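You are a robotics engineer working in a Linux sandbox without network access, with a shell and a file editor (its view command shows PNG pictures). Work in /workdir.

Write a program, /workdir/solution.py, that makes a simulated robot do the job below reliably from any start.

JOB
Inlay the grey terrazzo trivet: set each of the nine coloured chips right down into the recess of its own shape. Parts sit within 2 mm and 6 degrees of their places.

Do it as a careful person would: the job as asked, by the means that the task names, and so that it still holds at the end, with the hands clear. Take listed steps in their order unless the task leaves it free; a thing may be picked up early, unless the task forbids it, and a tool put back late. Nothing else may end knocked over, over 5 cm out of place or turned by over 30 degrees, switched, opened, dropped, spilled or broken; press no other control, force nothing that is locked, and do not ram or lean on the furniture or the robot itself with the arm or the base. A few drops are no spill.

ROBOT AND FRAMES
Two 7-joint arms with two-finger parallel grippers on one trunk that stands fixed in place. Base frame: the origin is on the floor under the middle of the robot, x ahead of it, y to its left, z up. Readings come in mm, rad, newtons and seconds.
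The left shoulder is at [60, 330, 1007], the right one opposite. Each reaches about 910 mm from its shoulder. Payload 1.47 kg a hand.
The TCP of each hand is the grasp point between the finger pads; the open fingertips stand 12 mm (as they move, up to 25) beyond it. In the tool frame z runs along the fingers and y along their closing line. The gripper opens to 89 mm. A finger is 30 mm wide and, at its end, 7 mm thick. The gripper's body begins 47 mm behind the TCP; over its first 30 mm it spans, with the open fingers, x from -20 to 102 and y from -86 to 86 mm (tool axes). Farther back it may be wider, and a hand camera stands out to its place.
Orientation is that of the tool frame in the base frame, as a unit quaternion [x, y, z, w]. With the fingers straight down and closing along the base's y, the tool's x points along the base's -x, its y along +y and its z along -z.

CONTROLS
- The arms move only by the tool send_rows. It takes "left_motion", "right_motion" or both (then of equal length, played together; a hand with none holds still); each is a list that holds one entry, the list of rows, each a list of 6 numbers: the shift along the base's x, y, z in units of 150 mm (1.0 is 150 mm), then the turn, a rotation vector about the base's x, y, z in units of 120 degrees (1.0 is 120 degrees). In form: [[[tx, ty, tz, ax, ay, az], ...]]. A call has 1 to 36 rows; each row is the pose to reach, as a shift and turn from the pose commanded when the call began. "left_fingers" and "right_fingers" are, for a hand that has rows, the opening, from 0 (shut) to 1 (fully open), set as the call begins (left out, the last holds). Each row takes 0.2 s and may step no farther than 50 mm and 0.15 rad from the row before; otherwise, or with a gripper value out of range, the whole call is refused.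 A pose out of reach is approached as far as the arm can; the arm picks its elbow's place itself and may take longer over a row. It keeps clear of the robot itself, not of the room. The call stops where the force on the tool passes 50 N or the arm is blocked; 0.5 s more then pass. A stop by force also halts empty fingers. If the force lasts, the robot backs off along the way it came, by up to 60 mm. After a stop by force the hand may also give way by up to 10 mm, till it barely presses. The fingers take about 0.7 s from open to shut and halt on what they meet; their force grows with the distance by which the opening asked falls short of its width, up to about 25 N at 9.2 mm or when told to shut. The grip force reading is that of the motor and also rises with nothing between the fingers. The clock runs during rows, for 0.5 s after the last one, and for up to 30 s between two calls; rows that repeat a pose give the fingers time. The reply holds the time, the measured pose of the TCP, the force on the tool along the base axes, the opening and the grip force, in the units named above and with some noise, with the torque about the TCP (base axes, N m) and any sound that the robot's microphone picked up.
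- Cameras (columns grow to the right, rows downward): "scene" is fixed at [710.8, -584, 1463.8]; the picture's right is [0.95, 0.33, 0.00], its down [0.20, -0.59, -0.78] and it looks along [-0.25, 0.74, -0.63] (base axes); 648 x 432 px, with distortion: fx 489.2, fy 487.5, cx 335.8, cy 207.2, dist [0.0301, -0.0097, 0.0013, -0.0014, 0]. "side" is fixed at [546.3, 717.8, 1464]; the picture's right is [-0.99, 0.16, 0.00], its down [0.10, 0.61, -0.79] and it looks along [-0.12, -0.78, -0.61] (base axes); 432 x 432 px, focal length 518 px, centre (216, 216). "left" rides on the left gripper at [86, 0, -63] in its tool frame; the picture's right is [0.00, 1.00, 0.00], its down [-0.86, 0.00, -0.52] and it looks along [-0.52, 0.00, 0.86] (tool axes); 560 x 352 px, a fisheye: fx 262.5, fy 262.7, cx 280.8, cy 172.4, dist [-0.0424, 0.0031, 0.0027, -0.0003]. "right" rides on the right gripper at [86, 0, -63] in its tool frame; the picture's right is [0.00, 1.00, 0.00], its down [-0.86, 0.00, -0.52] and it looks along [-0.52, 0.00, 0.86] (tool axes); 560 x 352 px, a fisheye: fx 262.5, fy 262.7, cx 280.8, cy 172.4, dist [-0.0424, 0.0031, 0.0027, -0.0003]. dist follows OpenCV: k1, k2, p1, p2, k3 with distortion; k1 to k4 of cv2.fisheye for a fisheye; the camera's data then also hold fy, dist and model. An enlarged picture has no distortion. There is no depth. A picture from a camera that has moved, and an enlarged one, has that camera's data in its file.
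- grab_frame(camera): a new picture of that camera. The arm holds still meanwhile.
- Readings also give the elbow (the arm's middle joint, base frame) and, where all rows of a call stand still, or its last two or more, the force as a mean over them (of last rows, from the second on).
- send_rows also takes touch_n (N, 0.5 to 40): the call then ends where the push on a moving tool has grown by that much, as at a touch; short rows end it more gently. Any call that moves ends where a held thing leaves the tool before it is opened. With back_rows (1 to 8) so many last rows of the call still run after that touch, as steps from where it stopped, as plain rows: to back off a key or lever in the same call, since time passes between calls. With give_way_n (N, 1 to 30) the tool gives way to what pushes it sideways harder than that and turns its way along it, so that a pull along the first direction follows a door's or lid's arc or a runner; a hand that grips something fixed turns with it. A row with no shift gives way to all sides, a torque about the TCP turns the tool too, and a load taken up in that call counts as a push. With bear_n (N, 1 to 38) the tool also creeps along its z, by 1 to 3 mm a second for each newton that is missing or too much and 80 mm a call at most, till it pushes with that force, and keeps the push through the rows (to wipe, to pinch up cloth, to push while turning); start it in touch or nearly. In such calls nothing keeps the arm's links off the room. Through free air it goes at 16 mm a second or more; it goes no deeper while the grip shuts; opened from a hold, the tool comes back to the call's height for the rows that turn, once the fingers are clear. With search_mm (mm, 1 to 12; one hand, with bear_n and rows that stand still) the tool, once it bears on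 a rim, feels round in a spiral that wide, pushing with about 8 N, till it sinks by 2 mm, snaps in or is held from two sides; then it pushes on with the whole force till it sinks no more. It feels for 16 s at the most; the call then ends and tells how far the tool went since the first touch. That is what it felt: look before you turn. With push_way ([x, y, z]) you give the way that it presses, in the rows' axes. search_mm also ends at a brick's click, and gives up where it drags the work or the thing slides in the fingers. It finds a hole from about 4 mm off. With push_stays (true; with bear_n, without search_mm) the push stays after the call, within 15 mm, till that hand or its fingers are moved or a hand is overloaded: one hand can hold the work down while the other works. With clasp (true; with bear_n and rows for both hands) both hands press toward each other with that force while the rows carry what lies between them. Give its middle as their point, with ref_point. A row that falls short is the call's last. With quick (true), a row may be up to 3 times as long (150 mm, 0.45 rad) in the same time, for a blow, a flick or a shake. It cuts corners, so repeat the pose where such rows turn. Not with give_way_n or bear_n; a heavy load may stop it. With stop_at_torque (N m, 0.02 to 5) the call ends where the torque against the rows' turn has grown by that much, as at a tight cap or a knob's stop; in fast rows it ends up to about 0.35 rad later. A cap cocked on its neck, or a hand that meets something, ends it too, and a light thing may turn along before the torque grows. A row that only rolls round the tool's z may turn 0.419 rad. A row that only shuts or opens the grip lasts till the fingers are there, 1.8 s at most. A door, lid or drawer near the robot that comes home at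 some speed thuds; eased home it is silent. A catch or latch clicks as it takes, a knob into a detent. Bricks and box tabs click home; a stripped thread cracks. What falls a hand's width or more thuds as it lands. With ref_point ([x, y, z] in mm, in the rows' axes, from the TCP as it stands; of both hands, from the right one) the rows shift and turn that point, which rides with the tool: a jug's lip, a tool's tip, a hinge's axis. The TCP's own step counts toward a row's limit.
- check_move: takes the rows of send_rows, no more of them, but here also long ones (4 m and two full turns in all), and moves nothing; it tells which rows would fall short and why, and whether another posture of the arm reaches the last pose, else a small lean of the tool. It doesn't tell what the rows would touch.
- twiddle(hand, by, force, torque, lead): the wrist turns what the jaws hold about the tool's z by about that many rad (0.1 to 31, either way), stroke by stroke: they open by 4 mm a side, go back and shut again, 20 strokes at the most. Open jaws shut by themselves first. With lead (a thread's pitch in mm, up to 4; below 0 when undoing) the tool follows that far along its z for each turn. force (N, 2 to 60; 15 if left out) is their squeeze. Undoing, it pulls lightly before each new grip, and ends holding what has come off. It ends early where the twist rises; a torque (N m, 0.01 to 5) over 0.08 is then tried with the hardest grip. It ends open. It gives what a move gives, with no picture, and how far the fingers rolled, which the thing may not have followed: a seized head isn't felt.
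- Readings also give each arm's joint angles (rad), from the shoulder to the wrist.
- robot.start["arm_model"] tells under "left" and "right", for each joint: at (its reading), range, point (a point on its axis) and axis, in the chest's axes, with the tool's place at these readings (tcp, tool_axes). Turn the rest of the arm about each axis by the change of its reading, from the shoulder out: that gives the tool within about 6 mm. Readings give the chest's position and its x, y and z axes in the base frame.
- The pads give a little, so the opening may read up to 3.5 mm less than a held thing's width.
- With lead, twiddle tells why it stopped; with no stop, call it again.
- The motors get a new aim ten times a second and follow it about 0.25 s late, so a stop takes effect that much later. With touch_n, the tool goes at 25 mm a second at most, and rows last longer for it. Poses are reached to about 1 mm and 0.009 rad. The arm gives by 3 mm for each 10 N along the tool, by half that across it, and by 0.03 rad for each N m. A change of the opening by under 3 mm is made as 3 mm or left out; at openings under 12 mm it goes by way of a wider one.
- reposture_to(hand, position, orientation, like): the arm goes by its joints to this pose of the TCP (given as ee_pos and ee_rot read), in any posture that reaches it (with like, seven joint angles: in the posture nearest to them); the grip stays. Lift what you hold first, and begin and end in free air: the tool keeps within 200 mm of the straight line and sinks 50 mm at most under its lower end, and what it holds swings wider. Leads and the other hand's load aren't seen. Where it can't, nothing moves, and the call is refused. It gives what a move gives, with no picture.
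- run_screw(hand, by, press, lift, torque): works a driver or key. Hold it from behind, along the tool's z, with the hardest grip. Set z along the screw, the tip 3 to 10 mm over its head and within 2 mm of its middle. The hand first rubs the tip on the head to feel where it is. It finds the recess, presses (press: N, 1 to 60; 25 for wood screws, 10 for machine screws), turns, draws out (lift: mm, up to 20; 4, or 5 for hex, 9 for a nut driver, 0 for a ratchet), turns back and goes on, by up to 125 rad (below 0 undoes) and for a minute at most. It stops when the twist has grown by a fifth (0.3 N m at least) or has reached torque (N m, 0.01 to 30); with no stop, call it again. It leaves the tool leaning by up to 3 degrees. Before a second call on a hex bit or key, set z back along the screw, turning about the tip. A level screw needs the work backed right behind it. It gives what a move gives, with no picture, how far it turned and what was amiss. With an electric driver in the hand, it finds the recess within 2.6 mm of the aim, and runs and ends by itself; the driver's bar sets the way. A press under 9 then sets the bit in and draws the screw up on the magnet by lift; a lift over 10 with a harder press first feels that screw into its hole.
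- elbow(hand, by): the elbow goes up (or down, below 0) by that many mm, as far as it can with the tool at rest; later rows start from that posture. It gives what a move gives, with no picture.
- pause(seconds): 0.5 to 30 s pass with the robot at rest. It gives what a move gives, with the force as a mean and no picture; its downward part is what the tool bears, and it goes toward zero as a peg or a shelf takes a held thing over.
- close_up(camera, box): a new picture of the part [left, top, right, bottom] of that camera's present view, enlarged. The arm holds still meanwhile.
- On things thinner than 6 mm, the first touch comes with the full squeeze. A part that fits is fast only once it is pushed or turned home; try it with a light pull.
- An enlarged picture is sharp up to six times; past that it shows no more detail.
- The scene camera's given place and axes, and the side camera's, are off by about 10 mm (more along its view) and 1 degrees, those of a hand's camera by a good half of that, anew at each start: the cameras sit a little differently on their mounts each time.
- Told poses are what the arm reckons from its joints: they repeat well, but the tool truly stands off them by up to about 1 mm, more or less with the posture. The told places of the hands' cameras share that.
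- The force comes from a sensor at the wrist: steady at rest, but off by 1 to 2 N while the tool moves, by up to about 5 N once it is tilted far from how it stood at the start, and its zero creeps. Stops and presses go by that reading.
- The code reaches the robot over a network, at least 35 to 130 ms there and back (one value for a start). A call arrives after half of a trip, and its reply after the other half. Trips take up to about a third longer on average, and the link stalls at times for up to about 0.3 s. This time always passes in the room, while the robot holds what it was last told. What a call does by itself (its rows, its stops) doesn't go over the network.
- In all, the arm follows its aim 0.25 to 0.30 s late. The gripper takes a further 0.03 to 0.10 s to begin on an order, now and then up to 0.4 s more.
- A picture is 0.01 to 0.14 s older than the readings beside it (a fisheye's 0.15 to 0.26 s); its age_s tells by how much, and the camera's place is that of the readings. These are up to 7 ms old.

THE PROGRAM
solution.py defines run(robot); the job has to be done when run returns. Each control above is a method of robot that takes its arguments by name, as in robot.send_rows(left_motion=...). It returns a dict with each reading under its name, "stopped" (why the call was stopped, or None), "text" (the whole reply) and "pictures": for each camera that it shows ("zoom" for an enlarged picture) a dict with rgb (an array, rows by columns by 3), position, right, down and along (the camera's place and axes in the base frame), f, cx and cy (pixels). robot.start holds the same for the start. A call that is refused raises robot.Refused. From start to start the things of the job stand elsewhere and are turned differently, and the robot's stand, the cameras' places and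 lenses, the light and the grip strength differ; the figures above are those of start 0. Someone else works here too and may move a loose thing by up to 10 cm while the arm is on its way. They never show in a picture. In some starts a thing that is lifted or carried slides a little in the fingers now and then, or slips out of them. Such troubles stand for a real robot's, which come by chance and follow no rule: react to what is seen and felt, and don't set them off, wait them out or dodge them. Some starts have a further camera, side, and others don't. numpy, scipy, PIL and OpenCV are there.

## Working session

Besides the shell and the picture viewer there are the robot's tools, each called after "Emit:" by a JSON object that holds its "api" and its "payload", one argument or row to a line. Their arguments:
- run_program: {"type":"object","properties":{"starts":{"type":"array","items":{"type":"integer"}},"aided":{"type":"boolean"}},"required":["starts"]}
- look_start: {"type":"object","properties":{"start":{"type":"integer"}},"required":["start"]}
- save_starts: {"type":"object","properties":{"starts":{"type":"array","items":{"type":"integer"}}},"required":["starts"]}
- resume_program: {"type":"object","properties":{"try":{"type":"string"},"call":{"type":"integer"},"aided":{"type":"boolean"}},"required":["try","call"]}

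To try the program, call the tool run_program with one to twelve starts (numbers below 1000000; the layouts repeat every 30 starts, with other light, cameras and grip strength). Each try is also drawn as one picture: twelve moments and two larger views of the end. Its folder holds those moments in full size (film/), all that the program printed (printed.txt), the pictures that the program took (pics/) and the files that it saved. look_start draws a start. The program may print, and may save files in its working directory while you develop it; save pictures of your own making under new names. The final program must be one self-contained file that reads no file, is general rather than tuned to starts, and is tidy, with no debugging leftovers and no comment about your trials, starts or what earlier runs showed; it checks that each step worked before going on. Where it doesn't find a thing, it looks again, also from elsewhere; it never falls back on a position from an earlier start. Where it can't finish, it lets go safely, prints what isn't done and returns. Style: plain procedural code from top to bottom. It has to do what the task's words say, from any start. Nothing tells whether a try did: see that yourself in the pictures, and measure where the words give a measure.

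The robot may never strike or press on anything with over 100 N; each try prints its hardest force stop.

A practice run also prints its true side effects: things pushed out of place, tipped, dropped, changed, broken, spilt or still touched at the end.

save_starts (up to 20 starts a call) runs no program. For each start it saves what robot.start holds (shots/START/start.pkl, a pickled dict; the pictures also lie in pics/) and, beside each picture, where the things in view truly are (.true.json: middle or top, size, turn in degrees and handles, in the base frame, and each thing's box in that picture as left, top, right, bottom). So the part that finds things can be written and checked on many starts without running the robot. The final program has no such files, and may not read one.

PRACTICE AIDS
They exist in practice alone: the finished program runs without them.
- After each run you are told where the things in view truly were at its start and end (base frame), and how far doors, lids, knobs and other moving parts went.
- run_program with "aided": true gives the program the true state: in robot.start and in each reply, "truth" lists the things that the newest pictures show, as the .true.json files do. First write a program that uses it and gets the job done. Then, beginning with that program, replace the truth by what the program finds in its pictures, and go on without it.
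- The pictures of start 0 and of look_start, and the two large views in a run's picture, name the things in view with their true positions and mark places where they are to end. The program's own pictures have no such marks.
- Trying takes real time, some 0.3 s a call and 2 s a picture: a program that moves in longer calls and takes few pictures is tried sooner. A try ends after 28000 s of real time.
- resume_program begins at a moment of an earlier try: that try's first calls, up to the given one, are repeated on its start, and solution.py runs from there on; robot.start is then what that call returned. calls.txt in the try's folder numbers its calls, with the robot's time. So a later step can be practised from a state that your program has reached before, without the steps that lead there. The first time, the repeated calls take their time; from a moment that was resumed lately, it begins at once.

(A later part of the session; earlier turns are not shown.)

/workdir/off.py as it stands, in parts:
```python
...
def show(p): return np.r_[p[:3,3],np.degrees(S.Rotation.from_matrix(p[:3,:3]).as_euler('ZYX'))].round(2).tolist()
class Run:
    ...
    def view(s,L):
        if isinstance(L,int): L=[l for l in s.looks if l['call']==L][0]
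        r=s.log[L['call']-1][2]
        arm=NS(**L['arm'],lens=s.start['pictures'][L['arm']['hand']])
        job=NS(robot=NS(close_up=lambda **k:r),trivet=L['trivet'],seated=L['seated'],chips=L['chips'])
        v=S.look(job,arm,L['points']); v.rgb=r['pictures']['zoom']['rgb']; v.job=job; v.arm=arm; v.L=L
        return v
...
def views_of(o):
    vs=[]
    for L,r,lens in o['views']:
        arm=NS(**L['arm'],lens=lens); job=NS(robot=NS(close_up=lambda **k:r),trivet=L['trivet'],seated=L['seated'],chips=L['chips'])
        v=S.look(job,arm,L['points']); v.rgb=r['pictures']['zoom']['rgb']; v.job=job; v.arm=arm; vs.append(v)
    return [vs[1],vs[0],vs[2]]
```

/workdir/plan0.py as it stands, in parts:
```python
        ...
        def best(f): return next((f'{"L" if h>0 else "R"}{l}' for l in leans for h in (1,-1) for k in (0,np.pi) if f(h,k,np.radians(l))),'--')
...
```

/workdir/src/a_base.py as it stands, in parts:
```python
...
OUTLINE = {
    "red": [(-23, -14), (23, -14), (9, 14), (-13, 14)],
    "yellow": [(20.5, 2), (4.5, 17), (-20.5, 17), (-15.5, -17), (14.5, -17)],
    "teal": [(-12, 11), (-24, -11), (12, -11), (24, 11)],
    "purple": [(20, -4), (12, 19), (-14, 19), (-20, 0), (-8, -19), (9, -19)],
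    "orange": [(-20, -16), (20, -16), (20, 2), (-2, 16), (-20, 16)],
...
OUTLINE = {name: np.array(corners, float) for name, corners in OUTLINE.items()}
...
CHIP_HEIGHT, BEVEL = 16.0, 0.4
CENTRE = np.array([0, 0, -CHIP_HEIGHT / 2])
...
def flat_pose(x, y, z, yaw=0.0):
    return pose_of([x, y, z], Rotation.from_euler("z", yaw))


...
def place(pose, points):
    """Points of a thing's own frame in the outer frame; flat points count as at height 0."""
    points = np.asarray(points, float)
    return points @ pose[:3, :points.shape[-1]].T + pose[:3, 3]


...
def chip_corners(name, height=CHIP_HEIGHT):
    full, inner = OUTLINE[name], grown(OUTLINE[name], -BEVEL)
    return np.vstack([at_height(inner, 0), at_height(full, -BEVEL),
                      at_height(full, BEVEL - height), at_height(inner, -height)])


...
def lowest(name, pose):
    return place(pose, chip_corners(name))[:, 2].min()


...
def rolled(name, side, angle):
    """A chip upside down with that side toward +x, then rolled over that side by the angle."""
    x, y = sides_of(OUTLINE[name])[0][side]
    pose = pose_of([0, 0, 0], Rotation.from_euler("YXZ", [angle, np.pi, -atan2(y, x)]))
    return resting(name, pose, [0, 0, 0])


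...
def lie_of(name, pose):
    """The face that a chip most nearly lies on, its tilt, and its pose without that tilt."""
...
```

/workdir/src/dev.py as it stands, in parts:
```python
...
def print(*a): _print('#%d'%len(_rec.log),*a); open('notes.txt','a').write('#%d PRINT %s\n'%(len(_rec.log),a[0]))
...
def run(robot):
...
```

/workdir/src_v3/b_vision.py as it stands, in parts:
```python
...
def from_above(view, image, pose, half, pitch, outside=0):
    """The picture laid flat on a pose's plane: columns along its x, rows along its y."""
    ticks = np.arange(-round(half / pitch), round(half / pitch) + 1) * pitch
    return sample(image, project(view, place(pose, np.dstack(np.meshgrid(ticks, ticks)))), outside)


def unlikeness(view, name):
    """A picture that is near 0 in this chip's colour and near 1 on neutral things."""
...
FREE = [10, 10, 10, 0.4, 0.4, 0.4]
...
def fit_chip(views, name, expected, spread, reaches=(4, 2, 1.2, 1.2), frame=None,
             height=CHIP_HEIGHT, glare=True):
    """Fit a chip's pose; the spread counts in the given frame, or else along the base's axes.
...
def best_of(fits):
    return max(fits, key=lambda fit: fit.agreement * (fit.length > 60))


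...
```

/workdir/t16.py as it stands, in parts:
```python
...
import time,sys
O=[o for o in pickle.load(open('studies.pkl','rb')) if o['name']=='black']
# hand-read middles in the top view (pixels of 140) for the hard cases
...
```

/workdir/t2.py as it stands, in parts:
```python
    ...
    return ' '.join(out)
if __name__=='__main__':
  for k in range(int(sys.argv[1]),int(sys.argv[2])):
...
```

```bash
cd /workdir && cat > exp1.py <<'EOF'
from off import *
import time,sys
from math import sin,cos
for k,v in vars(S).items():
    if not k.startswith('__') and k!='show': globals()[k]=v
P=NS(sat=0.2,along=3.5,out=0.5,rev=0.6,dil=1.5,window=32,count=12,lifts=(0,7,14,23),reaches=(4,2.5,1.8,1.2,1.2),glare=False,pw=2,slift=(0,14))
def edge_maps(view,name,point,half):
    pitch=0.5; plane=flat_pose(*point)
    flat=from_above(view,unlikeness(view,name),plane,half,pitch)
    shown=cv2.dilate(from_above(view,view.hidden,plane,half,pitch,1),np.ones((7,7)))==0
    ys,xs=np.mgrid[-16:17,-16:17]*pitch; rises=[]
    for way in np.radians(np.arange(0,180,10)):
        out,along=xs*cos(way)+ys*sin(way),ys*cos(way)-xs*sin(way)
        kernel=out*np.exp(-0.5*((out/P.out)**2+(along/P.along)**2))
        rises.append(cv2.filter2D(flat,-1,2*kernel/abs(kernel).sum())*shown)
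    rises=np.vstack([rises,np.negative(rises)])
    clear=np.tanh(rises/P.sat)*abs(rises/(rises.max(0)+1e-3))**P.pw
    clear=np.maximum(clear,-P.rev*clear*(name=='black'))
    n=int(P.dil*4)+1
    return np.array([cv2.dilate(l,cv2.getStructuringElement(cv2.MORPH_ELLIPSE,(n,n)))[::2,::2] for l in clear])
def likely_poses2(view,name,point,stances,count,window,lifts):
    size=42
    maps=np.lib.stride_tricks.sliding_window_view(edge_maps(view,name,point,size+window),(2*window+1,)*2,(1,2))
    eye,peaks=view.camera[:3,3]-point,[]
    for stance in stances:
        trials=[]
        for yaw in np.radians(np.arange(0,360,6)):
            pose=flat_pose(0,0,-CHIP_HEIGHT,yaw)@stance; best=(-1,None)
            for lift in lifts:
                corners=place(pose,chip_corners(name))+eye*lift/eye[2]
                shadow=(corners+(eye-corners)*corners[:,2:]/(corners[:,2:]-eye[2]))[:,:2]
                rim=shadow[cv2.convexHull(np.float32(shadow),returnPoints=False).ravel()]
                rim=np.vstack([rim,rim[0]]); run=np.r_[0,np.cumsum(np.linalg.norm(np.diff(rim,axis=0),axis=1))]
                at=np.linspace(0,run[-1],48,endpoint=False)+.3
                x,y=(np.round(np.interp(at,run,c)).astype(int)+size for c in rim.T)
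                d=np.diff(rim,axis=0)[np.searchsorted(run,at)-1]
                k=np.round(np.degrees(np.arctan2(-d[:,0],d[:,1]))/10).astype(int)%36
                _,score,_,spot=cv2.minMaxLoc(maps[k,y,x].mean(0))
                if score>best[0]: best=(score,flat_pose(*(point+np.r_[np.array(spot)-window,0]))@pose)
            trials.append(best)
        peaks+=[t for i,t in enumerate(trials) if t[0]>=max(trials[i-1][0],trials[(i+1)%len(trials)][0])]
    return sorted(peaks,key=lambda p:-p[0])[:count]
def stances_of(name):
    return [rolled(name,0,0),rolled(name,0,np.pi)]+[rolled(name,side,a) for side in range(len(OUTLINE[name])) for a in np.radians([45,90,135])]
def match2(views,name,point):
    fits=[]; eye=views[0].camera[:3,3]
    for rank,(score,pose) in enumerate(likely_poses2(views[0],name,point,stances_of(name),P.count,P.window,P.slift)):
        ray=eye-place(pose,CENTRE)
        for lift in P.lifts:
            f=fit_chip(views,name,flat_pose(*(ray*lift/ray[2]))@pose,FREE,P.reaches,glare=P.glare); f.rank=rank; f.score=score; f.lift=lift; fits.append(f)
    return best_of(fits)
if __name__=='__main__':
    O=[o for o in pickle.load(open('studies.pkl','rb')) if o['name']=='black']
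    for a in sys.argv[1:]: exec('P.'+a)
    for i in (0,9,12,19,21,24,26,28,29,34,35,40,44,48,50,54,67,70,71,72,77,90,94,96,98, 52,56,61,63,83,86,88):
        o=O[i]; t=time.time(); vs=views_of(o); f=match2(vs,'black',o['point']); face,tilt,_=lie_of('black',f.pose)
        print(i,o['rest'].split()[-2],'->',round(f.agreement,2),'rank',f.rank,round(f.score,2),f.lift,show(f.pose)[:4],face,round(np.degrees(tilt)),round(lowest('black',f.pose)-vs[0].job.trivet[2,3]+14,1),round(time.time()-t,1),flush=True)
EOF
export OMP_NUM_THREADS=1; (python3 exp1.py > /tmp/a.txt &); python3 exp1.py glare=True > /tmp/b.txt; sleep 3; paste -d'|' /tmp/a.txt <(cut -d' ' -f4- /tmp/b.txt)
```

```text
0 0.46 -> 0.47 rank 0 0.94 7 [551.15, -114.11, 874.65, 10.09] 0 17 5.9 2.5|0.5 rank 0 0.94 0 [549.76, -111.69, 873.35, 9.07] 0 2 7.1 2.7
9 0.76 -> 0.76 rank 0 0.74 7 [637.0, -96.85, 879.96, 36.44] 0 1 13.8 2.4|0.73 rank 0 0.74 7 [636.9, -96.74, 880.0, 36.34] 0 2 13.7 2.8
12 0.62 -> 0.62 rank 0 0.74 7 [664.27, -26.86, 881.39, 23.82] 0 6 12.7 2.4|0.64 rank 1 0.71 0 [664.15, -26.57, 881.42, 24.05] 0 3 13.3 2.7
19 0.44 -> 0.73 rank 0 0.86 0 [785.77, -84.08, 866.57, 96.95] 0 3 -0.0 2.4|0.79 rank 0 0.86 0 [785.71, -84.04, 866.58, 97.1] 0 2 0.1 2.7
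21 0.57 -> 0.62 rank 0 0.72 7 [663.99, -27.96, 881.32, 25.35] 0 3 13.2 2.4|0.73 rank 0 0.72 7 [663.91, -27.9, 881.33, 25.31] 0 3 13.4 2.7
24 0.66 -> 0.66 rank 0 0.92 0 [550.8, -50.87, 866.61, -71.67] 0 1 -0.0 2.2|0.79 rank 0 0.92 0 [550.75, -50.78, 866.51, -71.72] 0 1 0.0 2.5
26 0.81 -> 0.81 rank 0 0.82 0 [667.35, -11.77, 865.24, 156.0] 0 2 -0.5 2.2|0.89 rank 0 0.82 0 [667.35, -11.67, 865.31, 155.92] 0 2 -0.3 2.7
28 0.49 -> 0.58 rank 1 0.8 0 [555.32, -44.13, 865.83, 165.94] 0 1 0.2 2.3|0.64 rank 1 0.8 0 [555.17, -43.88, 865.79, 166.06] 0 0 0.4 3.0
29 0.27 -> 0.45 rank 0 0.86 0 [556.48, 5.89, 861.88, 9.89] 0 1 -3.7 2.6|0.5 rank 0 0.86 0 [556.49, 5.77, 862.17, 9.84] 0 0 -3.3 2.7
34 0.34 -> 0.42 rank 8 0.72 0 [555.6, -43.1, 866.09, 167.3] 0 4 -0.3 2.4|0.7 rank 8 0.72 0 [555.5, -43.83, 865.73, 166.29] 0 1 0.3 2.7
35 0.37 -> 0.61 rank 4 0.74 0 [555.22, -43.84, 865.56, 166.25] 0 0 0.0 2.3|0.73 rank 4 0.74 0 [555.28, -43.63, 865.6, 166.47] 0 1 0.1 2.8
40 0.59 -> 0.6 rank 0 0.94 0 [706.08, -88.39, 866.25, 14.09] 0 4 -0.8 2.4|0.61 rank 0 0.94 0 [706.15, -88.35, 866.23, 14.23] 0 4 -0.8 3.0
44 0.5 -> 0.69 rank 0 0.78 0 [604.96, -111.95, 865.98, 126.75] 0 3 -0.1 2.6|0.86 rank 0 0.78 0 [604.78, -111.98, 865.66, 127.04] 0 2 0.1 2.9
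48 0.73 -> 0.65 rank 0 0.74 14 [604.79, -111.95, 865.93, 126.97] 0 1 0.7 2.6|0.86 rank 0 0.74 0 [604.72, -111.77, 865.77, 127.3] 0 0 0.7 2.9
50 0.27 -> 0.74 rank 0 0.71 7 [738.77, -6.26, 864.27, -15.24] 1 2 13.5 2.5|0.77 rank 0 0.71 7 [738.74, -6.33, 864.32, -15.29] 1 1 13.7 3.1
54 0.3 -> 0.32 rank 3 0.59 7 [752.81, 33.68, 870.45, -68.39] 0 26 0.8 2.5|0.27 rank 3 0.59 0 [750.15, 31.87, 864.14, -67.84] 0 3 -2.1 3.1
67 0.33 -> 0.61 rank 0 0.71 7 [739.47, -6.2, 864.1, -13.75] 1 5 12.4 2.6|0.76 rank 0 0.71 7 [739.27, -6.55, 864.1, -13.73] 1 1 13.6 2.9
70 0.32 -> 0.28 rank 7 0.64 23 [695.37, -16.54, 892.51, 132.46] 4 11 20.0 2.5|0.28 rank 7 0.64 23 [697.36, -15.67, 889.75, 125.25] 4 13 16.2 2.7
71 0.27 -> 0.28 rank 5 0.65 7 [693.54, -1.65, 852.25, -8.28] 1 12 -0.9 2.6|0.26 rank 3 0.66 7 [692.7, -14.71, 866.85, -13.82] 5 2 4.5 2.8
72 0.28 -> 0.24 rank 7 0.63 23 [691.88, -16.46, 886.01, 166.05] 3 9 18.9 2.4|0.28 rank 5 0.64 23 [696.97, -15.68, 889.51, 129.87] 4 12 16.5 2.9
77 0.25 -> 0.76 rank 1 0.73 7 [677.89, 9.32, 879.99, 22.73] 0 1 14.1 2.4|0.78 rank 1 0.73 7 [677.85, 9.33, 880.06, 22.94] 0 0 14.4 3.0
90 0.25 -> 0.69 rank 2 0.7 14 [678.93, 8.55, 880.22, 22.87] 0 1 14.3 2.5|0.73 rank 2 0.7 7 [678.73, 8.94, 880.19, 22.81] 0 2 14.0 2.9
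94 0.73 -> 0.73 rank 0 0.88 0 [581.61, -56.53, 867.01, 76.57] 0 1 0.4 2.6|0.78 rank 0 0.88 0 [581.57, -56.48, 866.89, 76.7] 0 2 0.0 2.9
96 0.75 -> 0.75 rank 0 0.98 0 [654.27, 180.09, 866.96, 108.51] 0 1 0.5 2.6|0.73 rank 0 0.98 0 [654.26, 180.11, 866.96, 108.52] 0 1 0.5 3.0
98 0.79 -> 0.87 rank 4 0.73 14 [616.42, 128.43, 890.1, 55.15] 0 0 23.7 2.7|0.92 rank 4 0.73 14 [616.43, 128.42, 890.14, 55.09] 0 0 23.8 2.8
52 0.47 -> 0.49 rank 0 0.62 14 [903.22, -94.98, 880.84, 90.09] 5 6 14.8 2.7|0.49 rank 4 0.54 7 [884.94, -93.18, 882.27, 85.37] 3 32 10.6 3.0
56 0.33 -> 0.32 rank 2 0.71 0 [616.32, -233.85, 860.69, -3.33] 1 37 3.8 2.6|0.32 rank 2 0.71 0 [615.71, -234.15, 860.4, -5.03] 1 35 3.7 3.0
61 0.36 -> 0.32 rank 4 0.7 0 [615.71, -14.38, 863.02, -19.26] 5 4 -1.0 2.7|0.32 rank 8 0.67 0 [623.12, -11.41, 846.84, 161.43] 1 17 -7.4 2.9
63 0.29 -> 0.5 rank 0 0.75 0 [630.77, -100.63, 865.11, 13.21] 0 5 -2.3 2.5|0.58 rank 0 0.75 0 [632.41, -99.59, 866.28, 13.37] 0 1 0.5 2.9
83 0.33 -> 0.47 rank 0 0.9 0 [547.51, 39.15, 863.64, 10.31] 0 3 -3.1 2.5|0.49 rank 1 0.84 7 [549.07, 33.89, 872.41, 10.04] 5 41 2.2 2.9
86 0.36 -> 0.35 rank 0 0.8 0 [539.46, -16.56, 860.67, -179.08] 3 32 -9.2 2.5|0.36 rank 0 0.8 0 [539.44, -16.22, 862.09, 179.98] 3 36 -8.0 2.8
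88 0.37 -> 0.31 rank 6 0.67 7 [549.24, 128.43, 852.38, -18.27] 1 26 -2.5 2.5|0.33 rank 11 0.64 0 [514.03, 125.34, 856.88, -89.37] 6 3 -6.3 2.9
```

```bash
cd /workdir && ls && wc -l src/*.py && cat src/a_base.py src/b_vision.py
```

```text
__pycache__
ba.pkl
ba.py
bacam.pkl
batcp.pkl
blacktruth.pkl
build.sh
edit1.py
edit2.py
exp1.py
explore_head.py
final.sh
lib.py
off.py
pics
plan0.py
recfit.py
runs
shapes.py
shots
solution.py
src
src_v1
src_v2
src_v3
st
start0
studies.pkl
t1.py
t10.py
t11.py
t12.py
t13.py
t14.py
t15.py
t16.py
t2.py
t3.py
t4.py
t5.py
t6.py
t7.py
t8.py
t9.py
v
  434 src/a_base.py
  560 src/b_vision.py
  300 src/c_plan.py
  315 src/d_work.py
   73 src/dev.py
   26 src/t_survey.py
 1708 total
"""Inlay the terrazzo trivet: set each of the nine chips down into its own recess.

The hand cameras are calibrated on the trivet.  Chips and recesses are measured by fitting
their outlines to enlarged pictures.  Each chip is gripped, measured again in the fingers,
lowered into its recess by feel, and checked.  A chip that no single grip can bring to its
recess is first set down on a free spot of the table; one that has tumbled is righted there.
After any mishap, and at the end, the trivet and all chips are looked at anew.
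Lengths are in mm, angles in rad, and a pose is a 4 x 4 matrix.
"""
from contextlib import suppress
from functools import cache
from itertools import islice, product
from math import atan2, cos, hypot, sin
from types import SimpleNamespace

import cv2
import numpy as np
from scipy.optimize import least_squares
from scipy.spatial.transform import Rotation

# ---------------------------------------------------------------- the parts

# A chip's frame lies in the middle of its top face; its outline runs anticlockwise.
OUTLINE = {
    "red": [(-23, -14), (23, -14), (9, 14), (-13, 14)],
    "yellow": [(20.5, 2), (4.5, 17), (-20.5, 17), (-15.5, -17), (14.5, -17)],
    "teal": [(-12, 11), (-24, -11), (12, -11), (24, 11)],
    "purple": [(20, -4), (12, 19), (-14, 19), (-20, 0), (-8, -19), (9, -19)],
    "orange": [(-20, -16), (20, -16), (20, 2), (-2, 16), (-20, 16)],
    "green": [(20, -12), (25, 0), (12, 12), (-21, 12), (-25, 3), (-16, -12)],
    "blue": [(-21, -15), (9, -15), (21, 15), (-21, 15)],
    "pink": [(22, 8), (17, 18), (-22, 18), (-5, -18), (5, -18)],
    "black": [(23, -1), (20, 13), (-15, 13), (-23, -13), (3, -13)],
}
OUTLINE = {name: np.array(corners, float) for name, corners in OUTLINE.items()}
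HALF_TURN_FITS = ("teal",)

# The trivet's pattern: x, y and degrees of each recess, from the middle of its top face.
PATTERN = {
    "red": (63.2, 66.1, -70), "yellow": (63.7, 2.6, 25), "teal": (61.0, -60.7, 50),
    "purple": (-0.5, 60.3, -25), "orange": (-0.1, -1.6, -105), "green": (0.3, -61.0, -40),
    "blue": (-59.2, 61.3, 70), "pink": (-59.0, 4.6, 110), "black": (-62.4, -60.5, 10),
}

# Colours against neutral grey, as log(red / green) and log(blue / green).
TINT = {
    "red": (1.0, 0.0), "yellow": (0.22, -1.1), "teal": (-0.85, -0.07), "purple": (0.38, 0.7),
    "orange": (0.5, -0.4), "green": (-0.5, -0.7), "blue": (-0.42, 0.6), "pink": (0.5, 0.17),
    "black": (0.0, 0.0), "cork": (0.28, -0.48),
}

CHIP_HEIGHT, BEVEL = 16.0, 0.4
CENTRE = np.array([0, 0, -CHIP_HEIGHT / 2])
UPRIGHT, UPSIDE_DOWN, FIRST_SIDE = range(3)   # the face that a chip lies on
TRIVET_HALF, TRIVET_HEIGHT = 96.0, 14.0
RECESS_DEPTH, CORK_DEPTH, CHAMFER, PLAY = 6.0, 5.0, 1.1, 0.4

# ---------------------------------------------------------------- the robot

SIDE = {"left": 1, "right": -1}
SHOULDER = {hand: np.array([60.0, 330.0 * side, 1007.0]) for hand, side in SIDE.items()}
WRIST_BACK, WRIST_ASIDE = 246.8, 76.0   # the wrist's middle, seen from the TCP
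STRETCH = 636.0                         # farthest that the wrist is taken from the shoulder
TURN_MARGIN = np.radians(30)            # kept from the ends of the last joint
FAR_LEAN = 0.7                          # beyond this lean, a turn of the tool may flip the wrist
FINGER_HALF, FINGER_THICK, FULL_OPENING = 15.0, 7.0, 88.8
MOUNT = np.array([[0, -0.8558, -0.5173, 86], [1, 0, 0, 0],
                  [0, -0.5173, 0.8558, -63], [0, 0, 0, 1.0]])   # a hand camera, as drawn


class Trouble(Exception):
    """A step did not work."""


class Slip(Trouble):
    """A chip has left the fingers."""


# ---------------------------------------------------------------- geometry

def pose_of(position, rotation):
    pose = np.eye(4)
    pose[:3, :3], pose[:3, 3] = rotation.as_matrix(), position
    return pose


def flat_pose(x, y, z, yaw=0.0):
    return pose_of([x, y, z], Rotation.from_euler("z", yaw))


def small_pose(change):
    return pose_of(change[:3], Rotation.from_rotvec(change[3:6]))


def change_of(pose):
    return np.r_[pose[:3, 3], Rotation.from_matrix(pose[:3, :3]).as_rotvec()]


def yaw_of(pose):
    return np.arctan2(pose[1, 0], pose[0, 0])


def wrap(angle):
    return (angle + np.pi) % (2 * np.pi) - np.pi


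def place(pose, points):
    """Points of a thing's own frame in the outer frame; flat points count as at height 0."""
    points = np.asarray(points, float)
    return points @ pose[:3, :points.shape[-1]].T + pose[:3, 3]


def at_height(outline, z):
    return np.c_[outline, np.full(len(outline), z)]


def rectangle(x0, x1, y0, y1):
    return np.array([(x0, y0), (x1, y0), (x1, y1), (x0, y1)], float)


def sides_of(outline):
    """Outward normals of an anticlockwise outline's sides, and their distances from 0."""
    along = np.roll(outline, -1, 0) - outline
    normals = np.c_[along[:, 1], -along[:, 0]] / np.linalg.norm(along, axis=1)[:, None]
    return normals, (normals * outline).sum(1)


def grown(outline, by):
    normals, _ = sides_of(outline)
    before = np.roll(normals, 1, 0)
    return outline + by * (normals + before) / (1 + (normals * before).sum(1))[:, None]


def apart(one, other):
    """The level distance between two points."""
    return hypot(one[0] - other[0], one[1] - other[1])


def recess_pose(name, z=0.0):
    x, y, degrees = PATTERN[name]
    return flat_pose(x, y, z, np.radians(degrees))


def seat_pose(job, name):
    """The pose of a chip that lies right down in its recess."""
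    return job.trivet @ recess_pose(name, CHIP_HEIGHT - RECESS_DEPTH)


def chip_corners(name, height=CHIP_HEIGHT):
    full, inner = OUTLINE[name], grown(OUTLINE[name], -BEVEL)
    return np.vstack([at_height(inner, 0), at_height(full, -BEVEL),
                      at_height(full, BEVEL - height), at_height(inner, -height)])


@cache
def skin_of(name):
    """Points all over a chip's surface."""
    outline = OUTLINE[name]
    rim = np.vstack(np.linspace(outline, np.roll(outline, -1, 0), 24, endpoint=False))
    walls = [at_height(rim, z) for z in np.linspace(-CHIP_HEIGHT, 0, 9)]
    faces = [at_height(share * rim, z) for share in (0.2, 0.4, 0.6, 0.8) for z in (-CHIP_HEIGHT, 0)]
    return np.vstack(walls + faces)


def lowest(name, pose):
    return place(pose, chip_corners(name))[:, 2].min()


def resting(name, pose, point):
    """The chip's pose, shifted so that it rests with its centre over the point."""
    centre = place(pose, CENTRE)
    return flat_pose(*(np.asarray(point) - [*centre[:2], lowest(name, pose)])) @ pose


def rolled(name, side, angle):
    """A chip upside down with that side toward +x, then rolled over that side by the angle."""
    x, y = sides_of(OUTLINE[name])[0][side]
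    pose = pose_of([0, 0, 0], Rotation.from_euler("YXZ", [angle, np.pi, -atan2(y, x)]))
    return resting(name, pose, [0, 0, 0])


def tipping(name, pose, angle):
    """The motion that tips a chip which stands on a side over its edge, toward its underside."""
    edge = np.r_[place(pose, 2 * CENTRE)[:2], lowest(name, pose)]
    axis = np.cross(pose[:3, 2], [0, 0, 1])
    return pose_of(edge, Rotation.from_rotvec(angle * axis)) @ flat_pose(*-edge)


def lie_of(name, pose):
    """The face that a chip most nearly lies on, its tilt, and its pose without that tilt."""
    normals = np.vstack([[0, 0, -1], [0, 0, 1], at_height(sides_of(OUTLINE[name])[0], 0)])
    normals = normals @ pose[:3, :3].T
    face = int(normals[:, 2].argmin())
    tilt = np.arccos(min(-normals[face, 2], 1.0))
    axis = np.cross(normals[face], [0, 0, -1]) / np.sinc(tilt / np.pi)
    centre = place(pose, CENTRE)
    return face, tilt, pose_of(centre, Rotation.from_rotvec(axis)) @ flat_pose(*-centre) @ pose


def table_height(job):
    return job.trivet[2, 3] - TRIVET_HEIGHT


def lies_ready(job, name, pose):
    """Tells whether a chip lies upright and flat on the table."""
    return pose[2, 2] > 0.9999 and abs(lowest(name, pose) - table_height(job)) < 1


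def set_top(job, height):
    """Each arm reckons heights a little differently; carry all parts to this one's level."""
    shift = height - job.trivet[2, 3]
    for pose in (job.trivet, *job.chips.values()):
        pose[2, 3] += shift


# ---------------------------------------------------------------- moving an arm

def tool_rotation(yaw, lean):
    """Fingers down, then leant about the closing line toward the camera's side, and turned."""
    return Rotation.from_euler("ZY", [yaw, lean + np.pi])


def tool_angles(matrix):
    """The yaw and lean that come nearest to a tool's orientation."""
    return atan2(-matrix[0, 1], matrix[1, 1]), atan2(matrix[2, 0], -matrix[2, 2])


def fingertip_length(opening):
    """How far the fingertips stand beyond the TCP; they swing on 55 mm links."""
    return np.sqrt(55.0 ** 2 - (opening / 2 - 8.9) ** 2) - 30.0


def stretch(hand, position, yaw, lean):
    """The distance of the wrist from the shoulder."""
    dx, dy, dz = SHOULDER[hand] - position
    ahead, aside = dx * cos(yaw) + dy * sin(yaw), dy * cos(yaw) - dx * sin(yaw)
    x, z = dz * sin(lean) - ahead * cos(lean), -ahead * sin(lean) - dz * cos(lean)
    return hypot(hypot(x, aside) - WRIST_ASIDE, z + WRIST_BACK)


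def within_reach(hand, position, yaw, lean):
    """The position, drawn level toward the shoulder as far as needed."""
    position = np.array(position, float)
    for _ in range(200):
        if stretch(hand, position, yaw, lean) <= STRETCH + 4:
            break
        position[:2] += 0.004 * (SHOULDER[hand] - position)[:2]
    return position


def bearing(hand, position):
    return atan2(position[1] - SHOULDER[hand][1], position[0] - SHOULDER[hand][0])


def wrist_turn(hand, position, yaw):
    """How far the last joint stands from the end of its one turn, for a tool at this yaw."""
    return SIDE[hand] * (yaw - bearing(hand, position)) % (2 * np.pi)


def yaw_at_turn(hand, position, turn):
    return bearing(hand, position) + SIDE[hand] * turn


def can_reach(hand, position, yaw, lean):
    """A hand that leans far must also point away from its shoulder."""
    leeway = np.pi - TURN_MARGIN if -0.25 < lean < FAR_LEAN else 0.6
    return (abs(wrist_turn(hand, position, yaw) - np.pi) < leeway
            and stretch(hand, position, yaw, lean) < STRETCH)


def read_arm(arm, reply):
    arm.position = np.array(reply[arm.hand + "_ee_pos"], float)
    arm.rotation = Rotation.from_quat(reply[arm.hand + "_ee_rot"])
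    arm.opening = reply[arm.hand + "_grip_width"]
    arm.push = reply[arm.hand + "_force"][2]
    arm.joints = reply[arm.hand + "_joint angles"]


def aim_at_readings(arm):
    """Take the measured pose for the commanded one, as the robot does after a stop."""
    arm.aim, arm.aim_rotation = arm.position.copy(), arm.rotation
    yaw, arm.lean = tool_angles(arm.rotation.as_matrix())
    about = yaw_at_turn(arm.hand, arm.position, arm.joints[6] + np.pi)
    arm.yaw = about + wrap(yaw - about)


def new_arm(start, hand):
    arm = SimpleNamespace(hand=hand, lens=start["pictures"][hand], mount=MOUNT.copy(),
                          grey=np.zeros(2), top=None, parked=False, load=None)
    read_arm(arm, start)
    aim_at_readings(arm)
    return arm


def tool_pose(arm):
    return pose_of(arm.position, arm.rotation)


def send(job, arm, poses, opening=None, **options):
    """Play (position, rotation) pairs as one call; tells whether it reached the last."""
    rows = [np.r_[(position - arm.aim) / 150,
                  (rotation * arm.aim_rotation.inv()).as_rotvec() / np.radians(120)].tolist()
            for position, rotation in poses]
    options[arm.hand + "_motion"] = [rows]
    if opening is not None:
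        options[arm.hand + "_fingers"] = float(np.clip(opening / FULL_OPENING, 0, 1))
    try:
        reply = job.robot.send_rows(**options)
    except job.robot.Refused:
        aim_at_readings(arm)
        return False
    read_arm(arm, reply)
    position, rotation = poses[-1]
    miss = (arm.rotation * rotation.inv()).as_rotvec()
    short = "out of reach" in reply["text"] and (
        np.linalg.norm(arm.position - position) > 4 or np.linalg.norm(miss) > 0.04)
    reached = not reply["stopped"] and not short
    if reached:
        # The readings scatter about the commanded pose, so they correct it only by a share.
        arm.aim = position + 0.2 * (arm.position - position)
        arm.aim_rotation = Rotation.from_rotvec(0.2 * miss) * rotation
    else:
        aim_at_readings(arm)
    if arm.load and arm.opening < arm.load.width - 4:
        name, arm.load = arm.load.name, None
        job.last_seen[name] = arm.position
        raise Slip(f"the {name} chip slipped out of the fingers")
    return reached


def move(job, arm, position, yaw=None, lean=None, step=40.0, opening=None, **options):
    """Go in a line, within reach and the way round that the wrist allows."""
    yaw = arm.yaw if yaw is None else yaw_at_turn(
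        arm.hand, position, wrist_turn(arm.hand, position, yaw))
    lean = arm.lean if lean is None else lean
    begin, end = np.r_[arm.aim, arm.yaw, arm.lean], np.r_[position, yaw, lean]
    askew = (arm.aim_rotation * tool_rotation(arm.yaw, arm.lean).inv()).as_rotvec()
    count = 1 + int(max(np.linalg.norm((end - begin)[:3]) / step,
                        (np.linalg.norm((end - begin)[3:]) + np.linalg.norm(askew)) / 0.12))
    shares = np.arange(1, count + 1) / count
    per_call = 18 if abs(yaw - arm.yaw) > 2.4 else 33
    arm.parked = False
    for first in range(0, count, per_call):
        poses = []
        for share in shares[first:first + per_call]:
            way = begin + share * (end - begin)
            rotation = Rotation.from_rotvec((1 - share) * askew) * tool_rotation(*way[3:])
            poses.append((within_reach(arm.hand, way[:3], *way[3:]), rotation))
        if share == 1:
            poses += [poses[-1]] * 2
        arm.yaw, arm.lean = way[3:]
        if not send(job, arm, poses, opening if first == 0 else None, **options):
            return False
    return True


def set_fingers(job, arm, opening):
    send(job, arm, [(arm.aim, arm.aim_rotation)] * 5, opening)


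def travel_height(job, arm, lean):
    """TCP height at which the fingertips and a held chip pass over the parts."""
    hang = 25 * cos(lean) + FINGER_HALF * abs(sin(lean))
    if arm.load:
        held = pose_of([0, 0, 0], tool_rotation(0, lean)) @ arm.load.pose
        hang = max(hang, -lowest(arm.load.name, held))
    tops = [place(pose, chip_corners(name))[:, 2].max() for name, pose in job.chips.items()]
    seated_top = job.trivet[2, 3] + CHIP_HEIGHT - RECESS_DEPTH
< truncated lines 422-740 >
...travel(job, arm, np.asarray(point) - ahead, yaw, lean, FULL_OPENING)
    return look(job, arm, square_about(point, half))


def trivet_in(job, view, middle, heights):
    """The trivet's pose in a wide picture, or None."""
    rise = 0.1 if len(heights) == 1 else 20
    _, pose = match_trivet(job, view, middle, 170, heights, np.radians(np.arange(0, 360, 6)))
    score, pose = match_trivet(job, view, pose[:3, 3], 30, pose[2, 3] + np.linspace(-rise, rise, 7),
                               yaw_of(pose) + np.radians(np.arange(-4, 5)))
    fit = fit_trivet(job, view, pose, [20, 20, rise, 0.02, 0.02, 0.2], (5, 3, 2, 2))
    note('trivet', score, show(pose), fit.agreement, fit.length, show(fit.pose))
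    if fit.agreement > 0.6 and fit.length > 200:
        pose = flat_pose(*fit.pose[:3, 3], yaw_of(fit.pose))
    return pose if score > 0.5 else None


def find_trivet(job):
    """Search the bench in front of the robot for the trivet, at any turn."""
    level = SHOULDER["left"][2] - 150
    heights = level + np.arange(-100, 101, 25)
    places = [(620, y) for y in (0, 150, -200, 350, -400)]
    if job.trivet is not None:
        level = job.trivet[2, 3]
        heights, places = [level], [job.trivet[:2, 3], *places]
    for middle in places:
        view = look_from(job, nearer_arm(job, middle), [*middle, level], 380, 240)
        pose = trivet_in(job, view, middle, heights)
        if pose is None:
            continue
        # A pose known from close by is the better one, unless the trivet has been moved.
        corners = rectangle(-65, 65, -65, 65)
        if job.trivet is None or abs(place(pose, corners) - place(job.trivet, corners)).max() > 3.5:
            job.trivet = pose
        return
    raise Trouble("the trivet was not found")


def calibrate(job, arm):
    """Find how the camera truly sits on the hand, from views of the trivet all round."""
    sights = []
    for turn, lean in ((45, -10), (110, 10), (180, 31), (180, 0), (250, 10), (315, -10)):
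        middle = job.trivet[:3, 3]
        view = look_from(job, arm, middle, 200, 85, turn, lean)
        _, pose = match_trivet(job, view, middle, 35, middle[2] + np.array([-10, 0, 10]),
                               yaw_of(job.trivet) + np.radians([-3, 0, 3]))
        fit = fit_trivet(job, view, pose, [20, 20, 20, 0.05, 0.05, 0.2], (6, 4, 2, 1.2, 1.2))
        if fit.agreement > 0.7 and fit.length > 250:
            sights.append((view, fit.edges[0]))
    if len(sights) < 5:
        return False

    def misses(changes):
        trivet, mount = job.trivet @ small_pose(changes[6:]), MOUNT @ small_pose(changes[:6])
        return [edge_misses(view, edges, trivet, view.tool @ mount)[edges.agrees]
                / np.sqrt(edges.agrees.sum()) for view, edges in sights]

    def residuals(changes):
        return np.concatenate([*misses(changes), changes[9:11] * 50])

    changes = least_squares(residuals, np.zeros(12), x_scale="jac").x
    if max(np.linalg.norm(part) for part in misses(changes)) > 0.9:
        return False
    trivet = job.trivet @ small_pose(changes[6:])
    set_top(job, trivet[2, 3])
    job.trivet = flat_pose(*trivet[:3, 3], yaw_of(trivet))
    arm.mount, arm.top = MOUNT @ small_pose(changes[:6]), trivet[2, 3]
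    greys = []
    for view, _ in sights:
        view.camera = view.tool @ arm.mount
        tint = from_above(view, view.tint, job.trivet, 88, 2.0)
        greys.append(tint[from_above(view, view.hidden, job.trivet, 88, 2.0, 1) == 0])
    greys = np.vstack(greys)
    warmth = greys[:, 0] - greys[:, 1]
    arm.grey = arm.grey + np.median(greys[warmth < np.percentile(warmth, 65)], axis=0)
    return True


# ---------------------------------------------------------------- the chips

LYING = [10, 10, 0.1, 0.002, 0.002, 0.3]   # how freely a chip is fitted whose height is known
FREE = [10, 10, 10, 0.4, 0.4, 0.4]
SEATED_HEIGHT = 11.3                       # as much of a seated chip as shows over the chamfer
STRIP = np.array([-135, 230])              # the bench before and behind the trivet's middle


def silhouette(corners, eye):
    rays = corners - eye
    along = -eye / np.linalg.norm(eye)
    flat = rays @ np.linalg.svd(along[None])[2][1:].T / (rays @ along)[:, None]
    return corners[cv2.convexHull(np.float32(1000 * flat), returnPoints=False).ravel()]


def fit_chip(views, name, expected, spread, reaches=(4, 2, 1.2, 1.2), frame=None,
             height=CHIP_HEIGHT, glare=True):
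    """Fit a chip's pose; the spread counts in the given frame, or else along the base's axes.

    Where glare may wash the colour out, steps in brightness count as its edges too.
    """
    frame = flat_pose(*place(expected, CENTRE)) if frame is None else frame
    inner = np.linalg.inv(frame) @ expected
    corners = place(inner, chip_corners(name, height))
    sights = []
    for view in views:
        image = unlikeness(view, name)
        if glare:
            image = np.dstack([image - 0.85 * view.light * (name == "black"), view.light])
        sights.append((view, image))
    fit = fit_outline(sights, lambda eye: [silhouette(corners, eye)], frame, spread, reaches)
    fit.pose = fit.pose @ inner
    return fit


def fit_lying(view, name, pose, height=CHIP_HEIGHT):
    """Fit a chip that should lie at about this pose; a poor fit is begun anew from all round."""
    fits = [fit_chip([view], name, pose, LYING, height=height)]
    if fits[0].agreement < 0.9:
        for way in np.arange(8) * np.pi / 4:
            shifted = flat_pose(1.5 * cos(way), 1.5 * sin(way), 0) @ pose
            fits.append(fit_chip([view], name, shifted, LYING, (1.5, 1, 1), height=height))
    return max(fits, key=lambda fit: fit.agreement)


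def likely_spots(view, name, middle, half):
    """The few points about the middle, with scores, where a patch of this chip's colour lies."""
    pitch = 2.0
    flat = from_above(view, unlikeness(view, name), flat_pose(*middle), half, pitch)
    shown = np.float32(from_above(view, view.hidden, flat_pose(*middle), half, pitch, 1) == 0)
    ys, xs = np.mgrid[-20:21, -20:21] * pitch
    radius, eighth = np.hypot(xs, ys), np.floor(np.arctan2(ys, xs) * 4 / np.pi) % 8
    means, shares = [], []
    for part in [radius < 11] + [(abs(radius - 33) < 4) & (eighth == i) for i in range(8)]:
        kernel = np.float32(part) / part.sum()
        shares.append(cv2.filter2D(shown, -1, kernel))
        means.append(cv2.filter2D(flat * shown, -1, kernel) / np.maximum(shares[-1], 1e-3))
    around = np.array(shares[1:])
    contrast = (np.clip(means[1:] - means[0], -0.6, 0.6) * around).sum(0)
    contrast *= (shares[0] > 0.7) / np.maximum(around.sum(0), 6)
    contrast += 0.05 * (np.mean(means[1:], axis=0) - means[0]) * (contrast > 0.2)
    spots = []
    for _ in range(4):
        _, score, _, spot = cv2.minMaxLoc(contrast)
        if score < 0.25:
            break
        spots.append((score, middle + np.r_[(np.array(spot) - len(flat) // 2) * pitch, 0]))
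        cv2.circle(contrast, spot, 14, 0, -1)
    return spots


def likely_poses(view, name, point, stances, count):
    """The poses near the point at which the chip, in these stances, fills its outline best."""
    pitch, size = 1.0, 42
    image = unlikeness(view, name)
    image = np.where(view.hidden > 0, np.float32(image.max()), cv2.GaussianBlur(image, (0, 0), 1.5))
    flat = from_above(view, image, flat_pose(*point), size + 14, pitch, float(image.max()))
    eye, peaks = view.camera[:3, 3] - point, []
    for stance in stances:
        trials = []
        for yaw in np.radians(np.arange(0, 360, 6)):
            pose = flat_pose(0, 0, -CHIP_HEIGHT, yaw) @ stance
            corners = place(pose, chip_corners(name))
            shadow = (corners + (eye - corners) * corners[:, 2:] / (corners[:, 2:] - eye[2]))[:, :2]
            inside = cover(np.zeros((2 * size + 1,) * 2, np.float32), shadow / pitch + size)
            ring = cv2.dilate(inside, np.ones((3, 3)), iterations=4) - inside
            rim = inside - cv2.erode(inside, np.ones((3, 3)), iterations=4)
            kernel = ring / ring.sum() - 0.7 * rim / rim.sum() - 0.3 * inside / inside.sum()
            scores = cv2.matchTemplate(flat, kernel, cv2.TM_CCORR)
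            _, score, _, spot = cv2.minMaxLoc(scores)
            shift = np.r_[(np.array(spot) - len(scores) // 2) * pitch, 0]
            trials.append((score, flat_pose(*(point + shift)) @ pose))
        peaks += [trial for i, trial in enumerate(trials)
                  if trial[0] >= max(trials[i - 1][0], trials[(i + 1) % len(trials)][0])]
    return [pose for _, pose in sorted(peaks, key=lambda peak: -peak[0])[:count]]


def best_of(fits):
    return max(fits, key=lambda fit: fit.agreement * (fit.length > 60))


def match_upright(view, name, point):
    """The best fit of an upright chip whose top lies near the point."""
    poses = likely_poses(view, name, point, [rolled(name, 0, np.pi)], 4)
    return best_of(fit_chip([view], name, pose, LYING, (3, 2, 1.2, 1.2), glare=False)
                   for pose in poses)


def match_anyhow(views, name, point):
    """The best fit of a chip in any stance and at any height; the first view is from above."""
    stances = [rolled(name, 0, 0), rolled(name, 0, np.pi)]
    stances += [rolled(name, side, angle) for side in range(len(OUTLINE[name]))
                for angle in np.radians([45, 90, 135])]
    ray = views[0].camera[:3, 3] - point
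    return best_of(fit_chip(views, name, flat_pose(*(ray * lift / ray[2])) @ pose, FREE,
                            (5, 3.5, 2.5, 1.8, 1.2, 1.2), glare=False)
                   for pose in likely_poses(views[0], name, point, stances, 14)
                   for lift in (0, 8, 16, 24))


def is_near(name, pose, seat, shift, turn):
    """Tells whether a chip lies about at its seat, seen from above."""
    offset = np.linalg.inv(seat) @ pose
    twists = [offset] + [offset @ flat_pose(0, 0, 0, np.pi)] * (name in HALF_TURN_FITS)
    return (hypot(*offset[:2, 3]) < shift and offset[2, 3] < RECESS_DEPTH + 3
            and min(np.linalg.norm(change_of(twist)[3:]) for twist in twists) < turn)


def looks_seated(view, name, seat):
    fit = fit_lying(view, name, seat, SEATED_HEIGHT)
    note(' seated', name, show(np.linalg.inv(seat) @ fit.pose), fit.agreement, fit.length)
    return fit.agreement > 0.55 and is_near(name, fit.pose, seat, 2.0, 0.06)


def looks_empty(job, view, name):
    """Tells whether a recess shows its cork floor."""
    floor = skin_of(name) * [0.6, 0.6, 0]
    pixels = project(view, place(job.trivet @ recess_pose(name, -CORK_DEPTH), floor))
    note(' cork', name, (sample(unlikeness(view, "cork"), pixels, 1) < 0.4).mean())
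    return (sample(unlikeness(view, "cork"), pixels, 1) < 0.4).mean() > 0.45


def mark_seated(job, name):
    job.chips[name] = seat_pose(job, name)
    job.seated.add(name)


def forget(job, name):
    job.last_seen[name] = place(job.chips.pop(name), CENTRE)
    job.seated.discard(name)


def study(job, name, point):
    """Measure a chip near the point from three sides, however it lies; tells if it is there."""
    arm = nearer_arm(job, point)
    point = np.r_[point[:2], table_height(job) + CHIP_HEIGHT]
    before, above, after = [look_from(job, arm, point + [0, 0, 5], 200, 55, turn, lean)
                            for turn, lean in ((100, -8), (180, 31), (260, -8))]
    views = [above, before, after]
    fit, seat = match_anyhow(views, name, point), seat_pose(job, name)
    _, tilt, level = lie_of(name, fit.pose)
    # Only the trivet has steps low enough to hold a chip at a slight tilt.
    pose = level if tilt < np.radians(10 if beside_trivet(job, point) else 4) else fit.pose
    note('STUDY', name, point, show(fit.pose), lie_of(name, fit.pose)[0], np.degrees(tilt), lowest(name, pose) - table_height(job), fit.agreement, fit.length)
    if fit.agreement < 0.55 or lowest(name, pose) < table_height(job) - 4:
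        # A chip that is sunk in its recess shows too little of its outline.
        if (apart(point, seat[:2, 3]) > 25 or looks_empty(job, above, name)
                or not any(looks_seated(view, name, seat) for view in views)):
            return False
        pose = seat
    for support in (table_height(job), job.trivet[2, 3]):
        if -4 < lowest(name, pose) - support < 2.5 and pose is level:
            pose = resting(name, pose, [*place(pose, CENTRE)[:2], support])
    job.chips[name] = pose
    return True


def is_taken(job, point):
    return any(apart(place(pose, CENTRE), point) < 15 for pose in job.chips.values())


def beside_trivet(job, point, margin=15):
    return abs(place(np.linalg.inv(job.trivet), point)[:2]).max() > TRIVET_HALF + margin


def survey(job, middle, distance, half):
    """Look down for the missing chips; take those that plainly lie ready, return other leads."""
    arm = nearer_arm(job, middle)
    middle = np.r_[middle[:2], table_height(job) + CHIP_HEIGHT]
    view = look_from(job, arm, middle, distance, half)
    leads = [(score, name, spot) for name in OUTLINE if name not in job.chips
             for score, spot in likely_spots(view, name, middle, half + 20)
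             if job.strip[0] < spot[0] < job.strip[1]]
    finds = [(match_upright(view, name, spot), name) for _, name, spot in leads
             if name not in job.doubted and beside_trivet(job, spot)]
    for fit, name in sorted(finds, key=lambda find: -find[0].agreement):
        point = fit.pose[:3, 3]
        if name in job.chips or is_taken(job, point) or fit.agreement < 0.6 or fit.length < 60:
            continue
        if fit.agreement < 0.9:
            fit = match_upright(look(job, arm, square_about(point, 45)), name, point)
        note('search', name, show(fit.pose), fit.agreement)
        if fit.agreement > 0.75:
            job.chips[name] = lie_of(name, fit.pose)[2]
    return leads


def follow_leads(job, name, leads):
    """Study the likeliest places of a missing chip, till it is found."""
    last, tried = job.last_seen.get(name), []
    leads = [(score, spot) for score, of, spot in leads if of == name]
    if last is not None:
        leads = [(score - apart(spot, last) / 500, spot) for score, spot in leads] + [(0.2, last)]
    for _, spot in sorted(leads, key=lambda lead: 0.2 * is_taken(job, lead[1]) - lead[0]):
        if len(tried) < 4 and all(apart(spot, other) > 15 for other in tried):
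            tried.append(spot)
            if study(job, name, spot):
                return


def find_chips(job):
    """Find all chips whose place is not known: first near the trivet, then farther out."""
    for aside, distance, half in ((215, 330, 150), (330, 380, 220)):
        leads = []
        for side in (SIDE[job.hand], 0, -SIDE[job.hand]):
            if len(job.chips) < len(OUTLINE):
                leads += survey(job, job.trivet[:3, 3] + [20, side * aside, 0], distance, half)
        for name in OUTLINE:
            if name not in job.chips:
                follow_leads(job, name, leads)
```

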